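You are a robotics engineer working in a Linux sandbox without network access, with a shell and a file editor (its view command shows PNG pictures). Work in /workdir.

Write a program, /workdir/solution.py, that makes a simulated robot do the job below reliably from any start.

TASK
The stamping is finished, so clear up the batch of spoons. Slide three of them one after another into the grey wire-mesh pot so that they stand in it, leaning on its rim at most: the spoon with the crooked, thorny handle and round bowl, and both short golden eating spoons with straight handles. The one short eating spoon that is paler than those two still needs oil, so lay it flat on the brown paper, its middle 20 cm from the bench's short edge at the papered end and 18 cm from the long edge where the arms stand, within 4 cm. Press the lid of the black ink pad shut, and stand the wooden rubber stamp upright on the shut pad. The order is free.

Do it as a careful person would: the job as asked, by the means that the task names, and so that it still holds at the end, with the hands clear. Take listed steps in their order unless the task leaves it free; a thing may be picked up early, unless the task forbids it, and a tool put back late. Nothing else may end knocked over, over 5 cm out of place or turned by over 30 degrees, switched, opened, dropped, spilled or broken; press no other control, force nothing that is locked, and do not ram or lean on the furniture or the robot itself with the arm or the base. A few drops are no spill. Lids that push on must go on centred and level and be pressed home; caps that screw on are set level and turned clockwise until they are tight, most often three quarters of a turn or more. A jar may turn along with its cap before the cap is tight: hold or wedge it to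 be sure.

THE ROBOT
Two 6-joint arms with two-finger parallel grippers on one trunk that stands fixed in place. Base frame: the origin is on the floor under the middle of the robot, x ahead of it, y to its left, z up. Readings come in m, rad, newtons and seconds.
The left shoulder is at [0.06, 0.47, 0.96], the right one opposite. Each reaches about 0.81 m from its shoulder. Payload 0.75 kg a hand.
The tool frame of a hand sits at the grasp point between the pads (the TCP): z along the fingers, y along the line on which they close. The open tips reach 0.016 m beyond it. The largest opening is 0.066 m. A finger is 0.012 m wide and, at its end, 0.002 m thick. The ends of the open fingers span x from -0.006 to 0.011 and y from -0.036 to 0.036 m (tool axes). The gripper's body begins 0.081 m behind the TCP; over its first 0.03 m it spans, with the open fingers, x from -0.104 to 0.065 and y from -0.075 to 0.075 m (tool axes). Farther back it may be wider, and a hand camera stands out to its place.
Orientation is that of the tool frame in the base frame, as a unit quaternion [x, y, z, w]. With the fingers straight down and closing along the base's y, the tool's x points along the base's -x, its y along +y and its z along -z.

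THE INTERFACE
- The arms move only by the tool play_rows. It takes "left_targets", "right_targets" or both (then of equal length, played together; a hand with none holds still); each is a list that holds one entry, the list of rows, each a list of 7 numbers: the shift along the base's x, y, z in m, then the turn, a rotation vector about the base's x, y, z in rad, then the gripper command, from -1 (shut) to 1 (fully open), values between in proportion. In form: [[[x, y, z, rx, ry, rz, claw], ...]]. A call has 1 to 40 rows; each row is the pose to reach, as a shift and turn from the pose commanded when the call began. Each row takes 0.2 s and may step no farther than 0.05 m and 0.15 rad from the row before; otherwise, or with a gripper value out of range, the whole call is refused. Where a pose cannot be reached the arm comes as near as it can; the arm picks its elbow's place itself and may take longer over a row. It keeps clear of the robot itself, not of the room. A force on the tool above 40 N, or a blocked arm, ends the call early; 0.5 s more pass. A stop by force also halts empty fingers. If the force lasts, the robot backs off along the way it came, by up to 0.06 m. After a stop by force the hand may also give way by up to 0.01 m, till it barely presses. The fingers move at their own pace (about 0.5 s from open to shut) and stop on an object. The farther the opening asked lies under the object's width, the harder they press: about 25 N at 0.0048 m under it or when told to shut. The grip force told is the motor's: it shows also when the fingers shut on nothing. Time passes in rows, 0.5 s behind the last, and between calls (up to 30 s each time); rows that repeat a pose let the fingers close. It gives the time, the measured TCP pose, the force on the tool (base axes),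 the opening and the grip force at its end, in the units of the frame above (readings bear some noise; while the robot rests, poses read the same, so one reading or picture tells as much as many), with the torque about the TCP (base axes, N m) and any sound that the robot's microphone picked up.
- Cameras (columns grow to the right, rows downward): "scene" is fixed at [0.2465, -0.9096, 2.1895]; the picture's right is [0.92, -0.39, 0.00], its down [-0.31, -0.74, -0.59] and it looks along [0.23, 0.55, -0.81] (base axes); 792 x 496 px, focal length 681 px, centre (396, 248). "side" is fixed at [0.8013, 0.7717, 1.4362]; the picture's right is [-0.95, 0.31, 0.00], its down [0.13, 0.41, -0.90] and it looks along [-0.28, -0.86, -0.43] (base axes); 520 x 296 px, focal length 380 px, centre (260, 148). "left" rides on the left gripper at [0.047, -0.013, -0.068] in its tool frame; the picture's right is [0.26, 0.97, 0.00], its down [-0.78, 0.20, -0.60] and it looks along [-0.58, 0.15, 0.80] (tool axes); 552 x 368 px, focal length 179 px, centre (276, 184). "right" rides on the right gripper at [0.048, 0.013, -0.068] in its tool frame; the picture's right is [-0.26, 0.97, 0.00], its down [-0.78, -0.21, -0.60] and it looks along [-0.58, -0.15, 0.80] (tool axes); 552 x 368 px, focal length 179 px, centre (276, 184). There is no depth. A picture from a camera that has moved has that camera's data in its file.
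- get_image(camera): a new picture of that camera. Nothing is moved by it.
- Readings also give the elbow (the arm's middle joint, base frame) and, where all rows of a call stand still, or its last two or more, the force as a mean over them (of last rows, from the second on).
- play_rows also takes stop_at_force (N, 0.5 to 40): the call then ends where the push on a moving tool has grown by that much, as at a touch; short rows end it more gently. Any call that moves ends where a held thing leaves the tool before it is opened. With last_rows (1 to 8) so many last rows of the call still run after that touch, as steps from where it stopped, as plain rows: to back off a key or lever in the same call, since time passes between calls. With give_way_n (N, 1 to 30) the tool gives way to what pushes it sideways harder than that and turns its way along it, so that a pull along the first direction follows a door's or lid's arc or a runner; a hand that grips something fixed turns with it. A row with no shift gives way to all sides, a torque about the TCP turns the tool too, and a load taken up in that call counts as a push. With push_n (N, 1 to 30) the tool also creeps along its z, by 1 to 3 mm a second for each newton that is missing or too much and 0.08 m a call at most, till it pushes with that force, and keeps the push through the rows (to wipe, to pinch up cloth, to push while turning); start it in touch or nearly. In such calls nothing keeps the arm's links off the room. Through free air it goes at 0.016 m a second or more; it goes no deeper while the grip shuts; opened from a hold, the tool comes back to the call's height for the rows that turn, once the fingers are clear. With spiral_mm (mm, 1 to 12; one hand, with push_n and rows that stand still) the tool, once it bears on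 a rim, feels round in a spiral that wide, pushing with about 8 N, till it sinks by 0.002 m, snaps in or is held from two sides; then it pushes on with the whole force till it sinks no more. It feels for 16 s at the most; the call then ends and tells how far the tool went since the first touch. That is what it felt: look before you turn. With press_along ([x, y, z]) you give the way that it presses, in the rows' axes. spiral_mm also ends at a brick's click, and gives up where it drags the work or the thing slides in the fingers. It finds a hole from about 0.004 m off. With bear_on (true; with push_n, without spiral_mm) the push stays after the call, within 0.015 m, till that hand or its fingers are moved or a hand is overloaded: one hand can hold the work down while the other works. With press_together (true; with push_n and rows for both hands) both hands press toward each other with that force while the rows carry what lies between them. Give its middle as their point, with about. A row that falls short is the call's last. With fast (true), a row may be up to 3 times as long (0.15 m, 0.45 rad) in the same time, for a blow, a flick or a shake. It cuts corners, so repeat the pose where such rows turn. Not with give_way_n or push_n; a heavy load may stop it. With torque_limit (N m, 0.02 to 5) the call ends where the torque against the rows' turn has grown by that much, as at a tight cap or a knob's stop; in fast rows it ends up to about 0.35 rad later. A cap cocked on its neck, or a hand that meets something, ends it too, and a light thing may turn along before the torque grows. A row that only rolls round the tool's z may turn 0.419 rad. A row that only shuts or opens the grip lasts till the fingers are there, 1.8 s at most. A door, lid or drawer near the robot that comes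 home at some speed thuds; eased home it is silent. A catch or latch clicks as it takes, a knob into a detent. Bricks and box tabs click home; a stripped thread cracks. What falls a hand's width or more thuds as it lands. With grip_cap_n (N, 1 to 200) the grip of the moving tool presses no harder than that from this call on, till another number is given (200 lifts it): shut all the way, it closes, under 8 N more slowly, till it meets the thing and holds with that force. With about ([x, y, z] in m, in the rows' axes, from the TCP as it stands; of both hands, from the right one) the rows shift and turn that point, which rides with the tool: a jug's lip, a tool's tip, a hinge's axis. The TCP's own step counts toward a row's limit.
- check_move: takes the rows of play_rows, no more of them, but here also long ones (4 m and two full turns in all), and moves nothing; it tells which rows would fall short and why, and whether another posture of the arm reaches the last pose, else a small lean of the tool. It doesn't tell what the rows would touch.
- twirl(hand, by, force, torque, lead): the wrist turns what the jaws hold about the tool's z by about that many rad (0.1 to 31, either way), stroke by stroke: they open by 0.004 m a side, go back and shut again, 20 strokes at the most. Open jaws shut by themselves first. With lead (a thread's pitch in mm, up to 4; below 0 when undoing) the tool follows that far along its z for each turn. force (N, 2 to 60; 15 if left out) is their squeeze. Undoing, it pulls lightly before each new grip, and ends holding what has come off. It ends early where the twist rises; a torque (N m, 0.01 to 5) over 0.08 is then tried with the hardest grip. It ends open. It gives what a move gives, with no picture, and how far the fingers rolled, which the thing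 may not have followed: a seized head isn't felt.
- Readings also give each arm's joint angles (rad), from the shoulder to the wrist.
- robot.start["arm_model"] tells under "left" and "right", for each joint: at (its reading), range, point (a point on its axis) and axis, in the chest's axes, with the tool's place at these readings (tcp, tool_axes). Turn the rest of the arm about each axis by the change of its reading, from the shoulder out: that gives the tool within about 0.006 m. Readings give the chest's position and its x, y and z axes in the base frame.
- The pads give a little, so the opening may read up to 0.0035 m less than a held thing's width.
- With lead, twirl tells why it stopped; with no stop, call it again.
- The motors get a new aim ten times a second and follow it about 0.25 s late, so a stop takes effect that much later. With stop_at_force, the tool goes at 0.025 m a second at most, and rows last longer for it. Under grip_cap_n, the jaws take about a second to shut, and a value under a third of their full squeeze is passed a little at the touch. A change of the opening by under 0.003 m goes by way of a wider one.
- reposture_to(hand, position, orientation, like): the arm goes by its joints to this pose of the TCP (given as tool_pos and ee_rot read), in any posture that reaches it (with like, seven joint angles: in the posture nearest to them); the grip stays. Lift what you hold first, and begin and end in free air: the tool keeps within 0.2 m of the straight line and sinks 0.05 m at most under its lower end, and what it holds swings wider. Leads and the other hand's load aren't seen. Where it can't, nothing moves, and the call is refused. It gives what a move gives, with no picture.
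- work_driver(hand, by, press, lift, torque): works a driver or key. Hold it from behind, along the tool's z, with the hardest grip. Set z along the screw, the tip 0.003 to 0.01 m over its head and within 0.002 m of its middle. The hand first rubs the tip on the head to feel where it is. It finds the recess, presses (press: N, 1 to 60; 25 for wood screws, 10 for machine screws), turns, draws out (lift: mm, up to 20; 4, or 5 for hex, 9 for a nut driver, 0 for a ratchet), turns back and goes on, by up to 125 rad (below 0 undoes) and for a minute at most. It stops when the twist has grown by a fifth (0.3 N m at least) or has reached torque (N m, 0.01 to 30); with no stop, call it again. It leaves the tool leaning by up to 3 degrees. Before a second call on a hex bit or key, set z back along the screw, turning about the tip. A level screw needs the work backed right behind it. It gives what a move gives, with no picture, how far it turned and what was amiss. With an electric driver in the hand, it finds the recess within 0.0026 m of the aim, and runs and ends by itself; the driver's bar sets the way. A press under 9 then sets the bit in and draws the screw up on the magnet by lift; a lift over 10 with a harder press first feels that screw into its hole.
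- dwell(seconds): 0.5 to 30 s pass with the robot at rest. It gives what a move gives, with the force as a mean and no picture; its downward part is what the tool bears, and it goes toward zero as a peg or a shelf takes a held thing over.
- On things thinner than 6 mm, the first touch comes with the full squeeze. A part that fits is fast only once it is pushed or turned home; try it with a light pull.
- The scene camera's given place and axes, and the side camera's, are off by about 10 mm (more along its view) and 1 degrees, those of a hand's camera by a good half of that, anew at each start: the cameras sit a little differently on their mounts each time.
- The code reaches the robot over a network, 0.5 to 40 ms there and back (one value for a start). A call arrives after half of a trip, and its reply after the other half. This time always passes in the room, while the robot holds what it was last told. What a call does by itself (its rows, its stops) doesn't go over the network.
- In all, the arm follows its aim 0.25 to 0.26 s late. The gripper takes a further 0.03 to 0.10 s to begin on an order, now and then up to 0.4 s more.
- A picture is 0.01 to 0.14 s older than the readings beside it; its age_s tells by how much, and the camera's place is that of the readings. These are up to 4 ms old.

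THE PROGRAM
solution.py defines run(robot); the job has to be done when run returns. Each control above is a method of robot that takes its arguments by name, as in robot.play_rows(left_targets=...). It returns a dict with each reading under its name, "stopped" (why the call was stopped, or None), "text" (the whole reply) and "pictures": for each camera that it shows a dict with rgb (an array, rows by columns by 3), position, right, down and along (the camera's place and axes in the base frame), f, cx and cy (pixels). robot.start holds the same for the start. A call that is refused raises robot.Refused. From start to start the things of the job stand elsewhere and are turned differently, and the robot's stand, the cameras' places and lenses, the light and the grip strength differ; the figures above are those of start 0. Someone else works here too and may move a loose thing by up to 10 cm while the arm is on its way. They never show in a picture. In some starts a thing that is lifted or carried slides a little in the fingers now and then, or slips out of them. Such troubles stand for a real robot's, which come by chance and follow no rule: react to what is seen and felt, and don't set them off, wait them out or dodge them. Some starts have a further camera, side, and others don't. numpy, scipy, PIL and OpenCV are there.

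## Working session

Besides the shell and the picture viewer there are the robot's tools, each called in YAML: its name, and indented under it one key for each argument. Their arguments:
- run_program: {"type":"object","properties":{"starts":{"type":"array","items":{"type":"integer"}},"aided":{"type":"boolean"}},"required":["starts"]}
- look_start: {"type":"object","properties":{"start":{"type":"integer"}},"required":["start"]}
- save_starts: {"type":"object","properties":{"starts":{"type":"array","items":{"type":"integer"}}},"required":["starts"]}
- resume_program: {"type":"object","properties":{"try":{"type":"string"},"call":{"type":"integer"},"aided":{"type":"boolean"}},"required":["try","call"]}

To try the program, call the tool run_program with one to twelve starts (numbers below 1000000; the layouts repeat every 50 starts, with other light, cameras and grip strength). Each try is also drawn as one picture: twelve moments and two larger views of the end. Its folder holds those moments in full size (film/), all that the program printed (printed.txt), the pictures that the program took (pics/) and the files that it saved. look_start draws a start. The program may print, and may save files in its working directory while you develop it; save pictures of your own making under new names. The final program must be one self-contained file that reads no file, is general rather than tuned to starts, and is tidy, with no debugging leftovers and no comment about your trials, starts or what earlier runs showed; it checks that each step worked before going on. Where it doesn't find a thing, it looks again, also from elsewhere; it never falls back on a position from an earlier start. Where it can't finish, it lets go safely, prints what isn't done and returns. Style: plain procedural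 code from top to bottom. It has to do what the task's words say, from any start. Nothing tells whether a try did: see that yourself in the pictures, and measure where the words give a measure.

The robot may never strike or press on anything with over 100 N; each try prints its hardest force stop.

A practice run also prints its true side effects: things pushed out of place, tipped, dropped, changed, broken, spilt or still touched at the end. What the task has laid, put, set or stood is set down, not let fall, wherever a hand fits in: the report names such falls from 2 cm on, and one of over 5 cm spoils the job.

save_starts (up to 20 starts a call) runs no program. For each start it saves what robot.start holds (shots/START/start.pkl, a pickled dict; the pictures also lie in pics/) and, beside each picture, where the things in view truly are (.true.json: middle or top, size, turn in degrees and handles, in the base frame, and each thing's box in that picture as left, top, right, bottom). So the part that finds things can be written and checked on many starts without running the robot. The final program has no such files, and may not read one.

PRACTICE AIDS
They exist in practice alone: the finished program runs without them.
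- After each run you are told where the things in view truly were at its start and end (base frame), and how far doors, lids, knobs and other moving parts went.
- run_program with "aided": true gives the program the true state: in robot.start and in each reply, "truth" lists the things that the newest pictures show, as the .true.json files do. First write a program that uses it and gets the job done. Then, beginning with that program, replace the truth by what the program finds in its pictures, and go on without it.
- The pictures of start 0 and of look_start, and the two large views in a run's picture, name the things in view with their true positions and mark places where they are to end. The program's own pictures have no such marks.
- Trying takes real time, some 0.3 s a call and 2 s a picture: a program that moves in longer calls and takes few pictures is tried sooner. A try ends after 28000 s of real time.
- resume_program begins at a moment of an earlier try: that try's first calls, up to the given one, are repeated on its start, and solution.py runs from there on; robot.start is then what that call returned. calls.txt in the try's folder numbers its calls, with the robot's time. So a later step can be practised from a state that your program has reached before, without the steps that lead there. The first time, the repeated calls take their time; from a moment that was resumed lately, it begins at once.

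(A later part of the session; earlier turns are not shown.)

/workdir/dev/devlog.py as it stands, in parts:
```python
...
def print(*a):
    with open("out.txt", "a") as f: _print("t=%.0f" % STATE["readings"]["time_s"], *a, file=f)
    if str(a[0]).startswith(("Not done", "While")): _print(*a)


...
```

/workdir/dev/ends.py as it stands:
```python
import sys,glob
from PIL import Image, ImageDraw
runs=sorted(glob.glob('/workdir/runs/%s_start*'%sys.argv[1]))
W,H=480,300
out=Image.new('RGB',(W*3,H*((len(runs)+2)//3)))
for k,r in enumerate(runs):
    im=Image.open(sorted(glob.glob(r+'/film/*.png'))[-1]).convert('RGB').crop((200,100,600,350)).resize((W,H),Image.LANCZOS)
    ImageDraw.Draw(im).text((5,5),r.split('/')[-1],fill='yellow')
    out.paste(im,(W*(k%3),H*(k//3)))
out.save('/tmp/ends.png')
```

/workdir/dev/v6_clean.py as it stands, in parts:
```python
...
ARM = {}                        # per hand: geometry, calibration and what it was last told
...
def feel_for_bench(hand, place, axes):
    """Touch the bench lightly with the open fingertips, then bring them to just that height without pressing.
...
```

run_program:
  starts: [191,241,237,205]
  aided: false

```text
start 191: the program ran to its end; ended at 414 s after 243 calls; force stops 0; side effects: none; picture: runs/047_start191/film.png
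truly, at the start (base frame, m): round thorn spoon middle [0.548, -0.141, 0.889], turned 3.0 degrees; brush pot top [0.445, 0.082, 0.884], turned -98.0 degrees; finished eating spoon middle [0.544, 0.112, 0.886], turned 88.0 degrees; finished eating spoon middle [0.49, -0.21, 0.886], turned 0.0 degrees; sanded eating spoon middle [0.465, -0.279, 0.886], turned 10.0 degrees; papered oiling area top [0.73, -0.07, 0.88], turned 90.0 degrees; ink pad lid middle [0.508, 0.213, 0.924], turned to 100.5 degrees (shut 0.0, open 180.0); rubber stamp middle [0.384, 0.254, 0.919], turned -19.0 degrees; ink pad middle [0.52, 0.261, 0.887], turned 166.0 degrees; brush pot middle [0.445, 0.082, 0.929], turned -98.0 degrees; oil pump middle [0.475, 0.45, 1.074], slid to -0.0 (shut 0.0, open 0.013); oil jar middle [0.687, 0.125, 0.912], turned 52.0 degrees
truly, at the end (base frame, m): round thorn spoon middle [0.452, 0.046, 0.974], turned -43.0 degrees; brush pot top [0.446, 0.082, 0.884], turned -99.0 degrees; finished eating spoon middle [0.461, 0.082, 0.958], turned -22.0 degrees; finished eating spoon middle [0.457, 0.066, 0.967], turned 26.0 degrees; sanded eating spoon middle [0.471, -0.109, 0.886], turned -107.0 degrees; papered oiling area top [0.73, -0.07, 0.88], turned 90.0 degrees; ink pad lid middle [0.52, 0.261, 0.895], turned to -0.0 degrees (shut 0.0, open 180.0); rubber stamp middle [0.521, 0.263, 0.936], turned -88.0 degrees; ink pad middle [0.52, 0.261, 0.887], turned 166.0 degrees; oil pump middle [0.475, 0.45, 1.074], slid to -0.0 (shut 0.0, open 0.013); warming plate plug middle [0.365, 0.71, 0.975], turned 90.0 degrees; warming plate cord middle [0.401, 0.662, 0.894]; brush pot middle [0.446, 0.082, 0.929], turned -99.0 degrees
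truly, parts that move: ink pad lid turns from 0 (shut) to 180 (open) degrees: 100.5 at the start, -0 to 100.5 on the way, -0 at the end; oil pump slides from 0 (shut) to 13 (open) mm: -0 at the start, -0 to -0 on the way, -0 at the end

start 241: the program ran to its end; ended at 627 s after 344 calls; force stops 0; side effects: none; picture: runs/047_start241/film.png
truly, at the start (base frame, m): round thorn spoon middle [0.548, -0.141, 0.889], turned 3.0 degrees; brush pot top [0.445, 0.082, 0.884], turned -98.0 degrees; finished eating spoon middle [0.544, 0.113, 0.886], turned 88.0 degrees; finished eating spoon middle [0.49, -0.209, 0.886], turned 0.0 degrees; sanded eating spoon middle [0.465, -0.278, 0.886], turned 10.0 degrees; papered oiling area top [0.73, -0.07, 0.88], turned 90.0 degrees; ink pad lid middle [0.508, 0.213, 0.924], turned to 100.5 degrees (shut 0.0, open 180.0); rubber stamp middle [0.384, 0.254, 0.919], turned -19.0 degrees; ink pad middle [0.52, 0.261, 0.887], turned 166.0 degrees; brush pot middle [0.445, 0.082, 0.929], turned -98.0 degrees; oil pump middle [0.474, 0.45, 1.074], slid to -0.0 (shut 0.0, open 0.013); oil jar middle [0.687, 0.125, 0.912], turned 52.0 degrees; oil jar lid middle [0.675, 0.385, 0.885], turned 90.0 degrees
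truly, at the end (base frame, m): round thorn spoon middle [0.465, 0.094, 0.979], turned 11.0 degrees; brush pot top [0.446, 0.082, 0.884], turned -98.0 degrees; finished eating spoon middle [0.464, 0.079, 0.959], turned -44.0 degrees; finished eating spoon middle [0.451, 0.07, 0.964], turned -3.0 degrees; sanded eating spoon middle [0.474, -0.11, 0.886], turned -174.0 degrees; papered oiling area top [0.73, -0.07, 0.88], turned 90.0 degrees; ink pad lid middle [0.52, 0.261, 0.895], turned to -0.0 degrees (shut 0.0, open 180.0); rubber stamp middle [0.517, 0.261, 0.936], turned -44.0 degrees; ink pad middle [0.52, 0.261, 0.887], turned 166.0 degrees; oil pump middle [0.474, 0.45, 1.074], slid to -0.0 (shut 0.0, open 0.013); warming plate plug middle [0.365, 0.71, 0.975], turned 90.0 degrees; warming plate cord middle [0.4, 0.662, 0.894]; brush pot middle [0.446, 0.082, 0.929], turned -98.0 degrees
truly, parts that move: ink pad lid turns from 0 (shut) to 180 (open) degrees: 100.5 at the start, -0 to 100.5 on the way, -0 at the end; oil pump slides from 0 (shut) to 13 (open) mm: -0 at the start, -0 to -0 on the way, -0 at the end
Looking again: a move of the left arm ended early: stopped in row 9 (left hand): the held thing left the tool; the commanded pose is now the measured one
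Looking again: a move of the right arm ended early: stopped in row 12 (right hand): the held thing left the tool; the commanded pose is now the measured one

start 237: the program ran to its end; ended at 495 s after 294 calls; force stops 0; side effects: none; picture: runs/047_start237/film.png
truly, at the start (base frame, m): round thorn spoon middle [0.631, -0.12, 0.889], turned 162.0 degrees; brush pot top [0.526, 0.006, 0.884], turned -4.0 degrees; finished eating spoon middle [0.544, 0.093, 0.886], turned -4.0 degrees; finished eating spoon middle [0.54, -0.21, 0.886], turned 0.0 degrees; sanded eating spoon middle [0.574, -0.276, 0.886], turned 173.0 degrees; papered oiling area top [0.78, -0.07, 0.88], turned 90.0 degrees; ink pad lid middle [0.443, 0.293, 0.924], turned to 100.5 degrees (shut 0.0, open 180.0); rubber stamp middle [0.384, 0.172, 0.919], turned -165.0 degrees; ink pad middle [0.492, 0.293, 0.887], turned 90.0 degrees; brush pot middle [0.526, 0.006, 0.929], turned -4.0 degrees; oil pump middle [0.525, 0.45, 1.074], slid to -0.0 (shut 0.0, open 0.013)
truly, at the end (base frame, m): round thorn spoon middle [0.529, 0.016, 0.986], turned -11.0 degrees; brush pot top [0.527, 0.009, 0.884], turned -4.0 degrees; finished eating spoon middle [0.54, 0.015, 0.958], turned 24.0 degrees; finished eating spoon middle [0.542, -0.002, 0.963], turned 25.0 degrees; sanded eating spoon middle [0.52, -0.106, 0.886], turned -162.0 degrees; papered oiling area top [0.78, -0.07, 0.88], turned 90.0 degrees; ink pad lid middle [0.493, 0.293, 0.895], turned to -0.0 degrees (shut 0.0, open 180.0); rubber stamp middle [0.494, 0.293, 0.936], turned -164.0 degrees; ink pad middle [0.494, 0.293, 0.887], turned 91.0 degrees; oil pump middle [0.525, 0.45, 1.074], slid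 to -0.0 (shut 0.0, open 0.013); warming plate plug middle [0.415, 0.71, 0.975], turned 90.0 degrees; warming plate cord middle [0.451, 0.662, 0.894]
truly, parts that move: ink pad lid turns from 0 (shut) to 180 (open) degrees: 100.5 at the start, -0 to 100.5 on the way, -0 at the end; oil pump slides from 0 (shut) to 13 (open) mm: -0 at the start, -0 to -0 on the way, -0 at the end

start 205: the program ran to its end; ended at 440 s after 258 calls; force stops 0; side effects: none; picture: runs/047_start205/film.png
truly, at the start (base frame, m): round thorn spoon middle [0.581, -0.17, 0.889], turned 162.0 degrees; brush pot top [0.39, -0.108, 0.884], turned -130.0 degrees; finished eating spoon middle [0.49, 0.061, 0.886], turned 0.0 degrees; finished eating spoon middle [0.49, -0.259, 0.886], turned 0.0 degrees; sanded eating spoon middle [0.49, -0.319, 0.886], turned 0.0 degrees; papered oiling area top [0.73, -0.12, 0.88], turned 90.0 degrees; ink pad lid middle [0.515, 0.158, 0.924], turned to 100.5 degrees (shut 0.0, open 180.0); rubber stamp middle [0.384, 0.213, 0.919], turned -80.0 degrees; ink pad middle [0.564, 0.159, 0.887], turned 92.0 degrees; brush pot middle [0.39, -0.108, 0.929], turned -130.0 degrees; oil pump middle [0.474, 0.4, 1.074], slid to -0.0 (shut 0.0, open 0.013); oil jar middle [0.687, 0.075, 0.912], turned 52.0 degrees; oil jar lid middle [0.675, 0.335, 0.885], turned 90.0 degrees
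truly, at the end (base frame, m): round thorn spoon middle [0.418, -0.132, 0.972], turned -10.0 degrees; brush pot top [0.391, -0.108, 0.884], turned -130.0 degrees; finished eating spoon middle [0.401, -0.089, 0.964], turned -4.0 degrees; finished eating spoon middle [0.405, -0.105, 0.958], turned -1.0 degrees; sanded eating spoon middle [0.471, -0.175, 0.886], turned -96.0 degrees; papered oiling area top [0.73, -0.12, 0.88], turned 90.0 degrees; ink pad lid middle [0.567, 0.158, 0.895], turned to -0.0 degrees (shut 0.0, open 180.0); rubber stamp middle [0.566, 0.159, 0.936], turned -105.0 degrees; ink pad middle [0.567, 0.158, 0.887], turned 92.0 degrees; oil pump middle [0.474, 0.4, 1.074], slid to -0.0 (shut 0.0, open 0.013); warming plate cord middle [0.4, 0.612, 0.894]; brush pot middle [0.391, -0.108, 0.929], turned -130.0 degrees; oil warming pan middle [0.605, 0.625, 1.02], turned 90.0 degrees
truly, parts that move: ink pad lid turns from 0 (shut) to 180 (open) degrees: 100.5 at the start, -0 to 100.5 on the way, -0 at the end; oil pump slides from 0 (shut) to 13 (open) mm: -0 at the start, -0 to -0 on the way, -0 at the end
```

```bash
cd /workdir/dev; cmp ../solution.py v6_clean.py && cmp ../solution.py ../runs/047_start205/solution.py && echo same; cat > /tmp/mock.py <<'E'
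import sys; sys.dont_write_bytecode=True; sys.path.insert(0,'/workdir')
import numpy as np, solution as S
for bench in (-0.003,0,0.003,0.006,0.010,0.013,0.03):
    z=[0.037]; S.ARM['right']={'high landings':[],'sag':np.zeros(6)}
    def glide(hand,place,axes,step=0,touching=False):
        z[0]=max(place[2],bench)
        if not touching: S.ARM[hand]['sag']=np.r_[0,0,-3*(z[0]-place[2]),0,0,0]
    S.glide=glide; S.tool_pose=lambda h:(np.array([0,0,z[0]]),np.eye(3))
    out=[]
    for k in range(4):
        S.ARM['right']['sag']=np.zeros(6); out.append((bool(S.feel_for_bench('right',np.zeros(3),np.eye(3))),round(1000*z[0])))
    print('bench %+.0f mm'%(1000*bench),out)
E
python3 /tmp/mock.py; python3 - <<'E'
import numpy as np
D={189:(.484,-.167,.73,-.12),135:(.471,-.109,.73,-.07),137:(.532,-.108,.78,-.07),144:(.52,-.109,.78,-.07),152:(.468,-.154,.73,-.12),195:(.473,-.107,.73,-.07),160:(.47,-.159,.73,-.12),173:(.473,-.108,.73,-.07),186:(.528,-.173,.78,-.12),208:(.52,-.156,.78,-.12),219:(.523,-.107,.78,-.07),191:(.471,-.109,.73,-.07),241:(.474,-.11,.73,-.07),237:(.52,-.106,.78,-.07),205:(.471,-.175,.73,-.12)}
print({k:round(1000*np.hypot(a-c+.26,b-d+.04)) for k,(a,b,c,d) in D.items()})
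E
python3 ends.py 046; cp /tmp/ends.png /tmp/ends46.png; python3 ends.py 047; grep -n -i "open(\|np.load\|np.save\|pickle\|truth\|start [0-9]\|debug" ../solution.py
```

```text
same
bench -3 mm [(True, -3), (True, -3), (True, -3), (True, -3)]
bench +0 mm [(True, 0), (True, 0), (True, 0), (True, 0)]
bench +3 mm [(False, 3), (False, 3), (True, 3), (True, 3)]
bench +6 mm [(False, 6), (False, 6), (True, 6), (True, 6)]
bench +10 mm [(False, 10), (False, 10), (True, 10), (True, 10)]
bench +13 mm [(False, 13), (False, 13), (True, 13), (True, 13)]
bench +30 mm [(False, 30), (False, 30), (False, 30), (False, 30)]
{189: 16, 135: 1, 137: 12, 144: 1, 152: 6, 195: 4, 160: 1, 173: 4, 186: 15, 208: 4, 219: 4, 191: 1, 241: 4, 237: 4, 205: 15}
```

View /tmp/ends46.png

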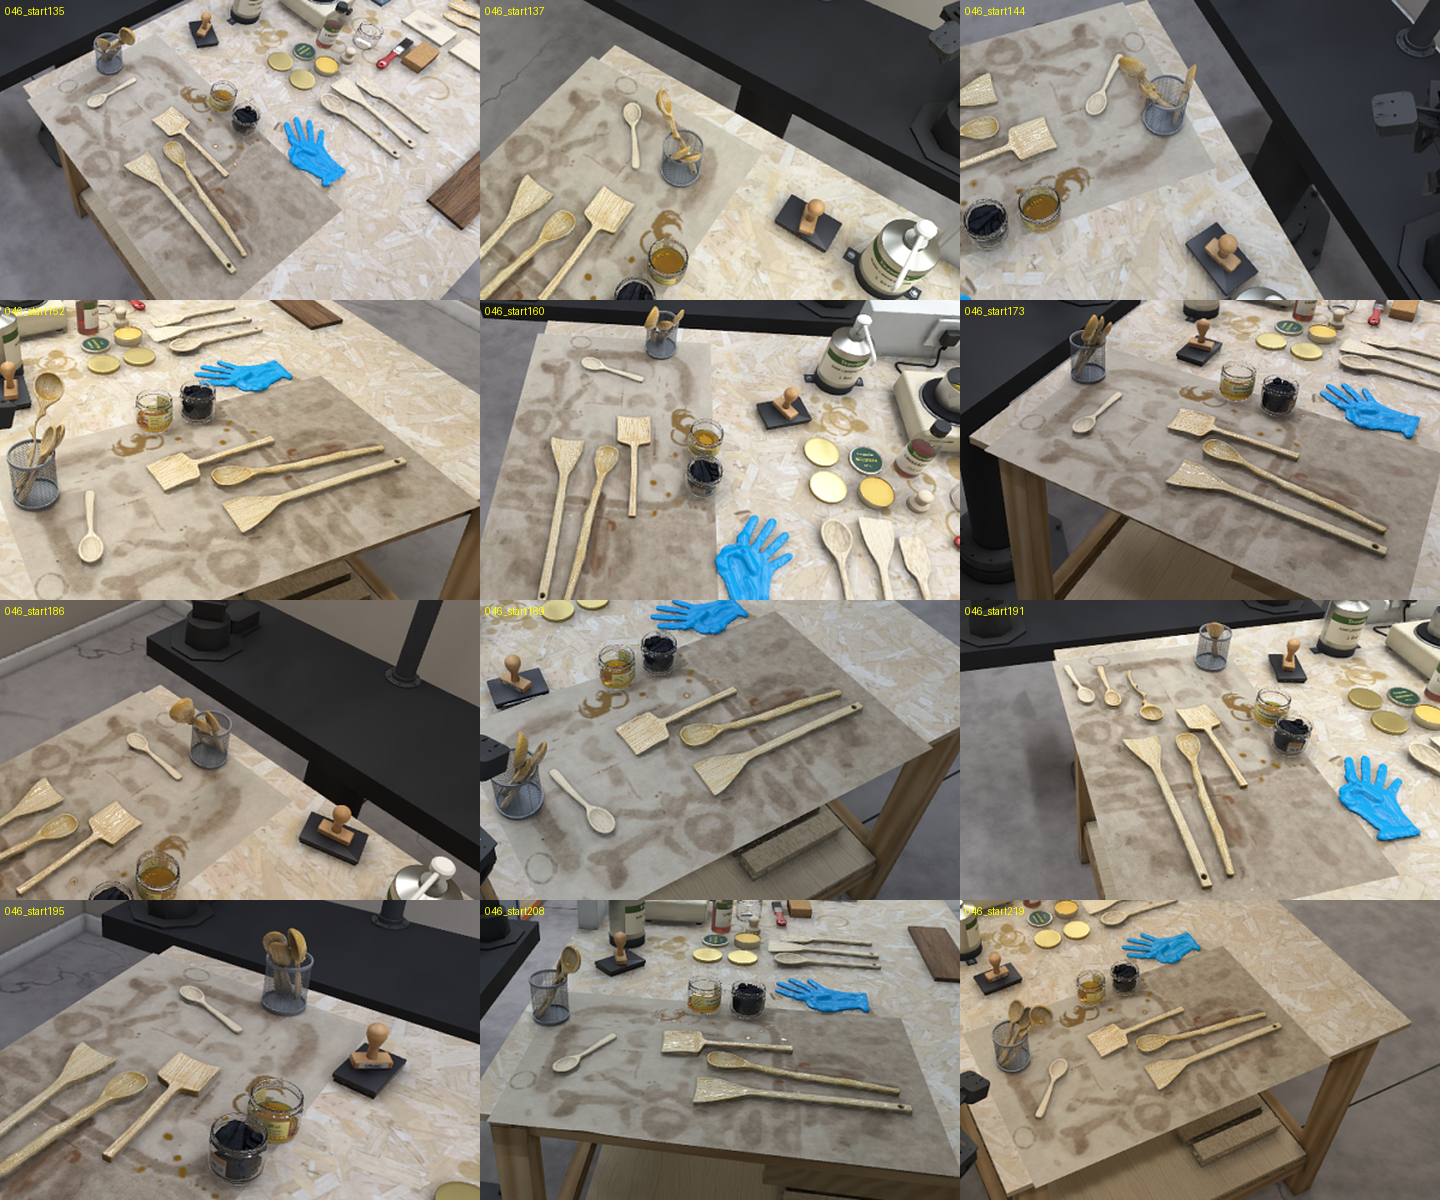

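View /tmp/ends.png

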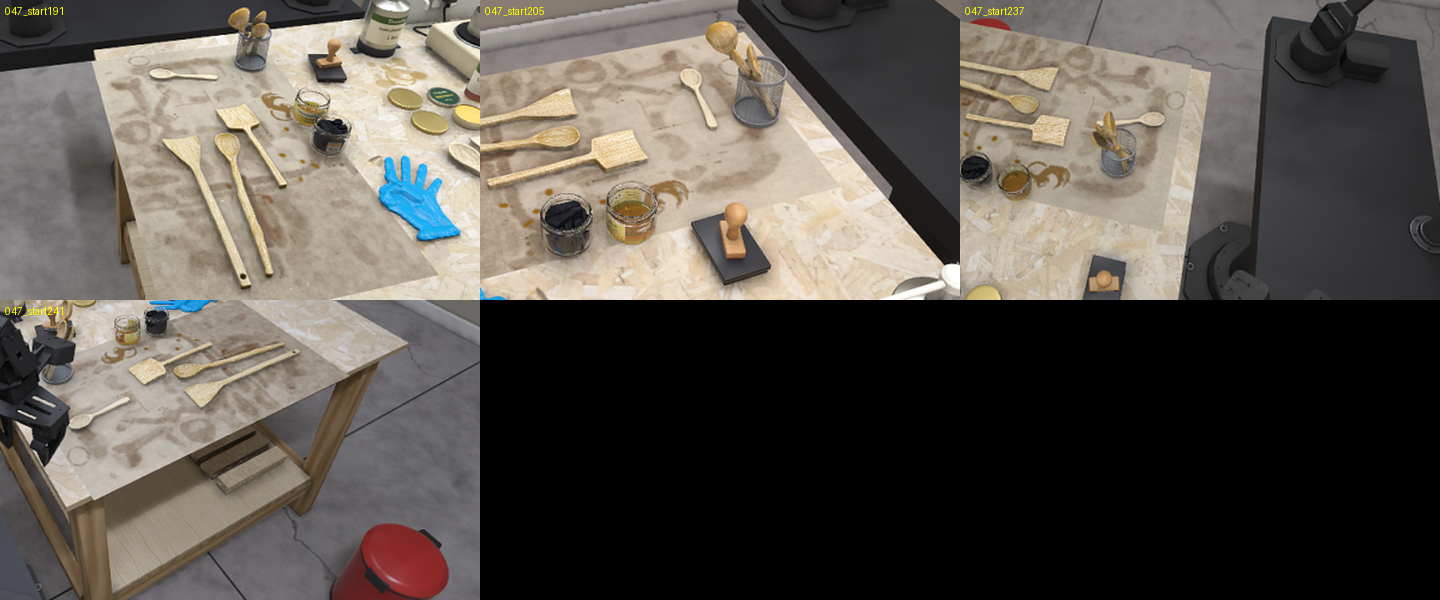

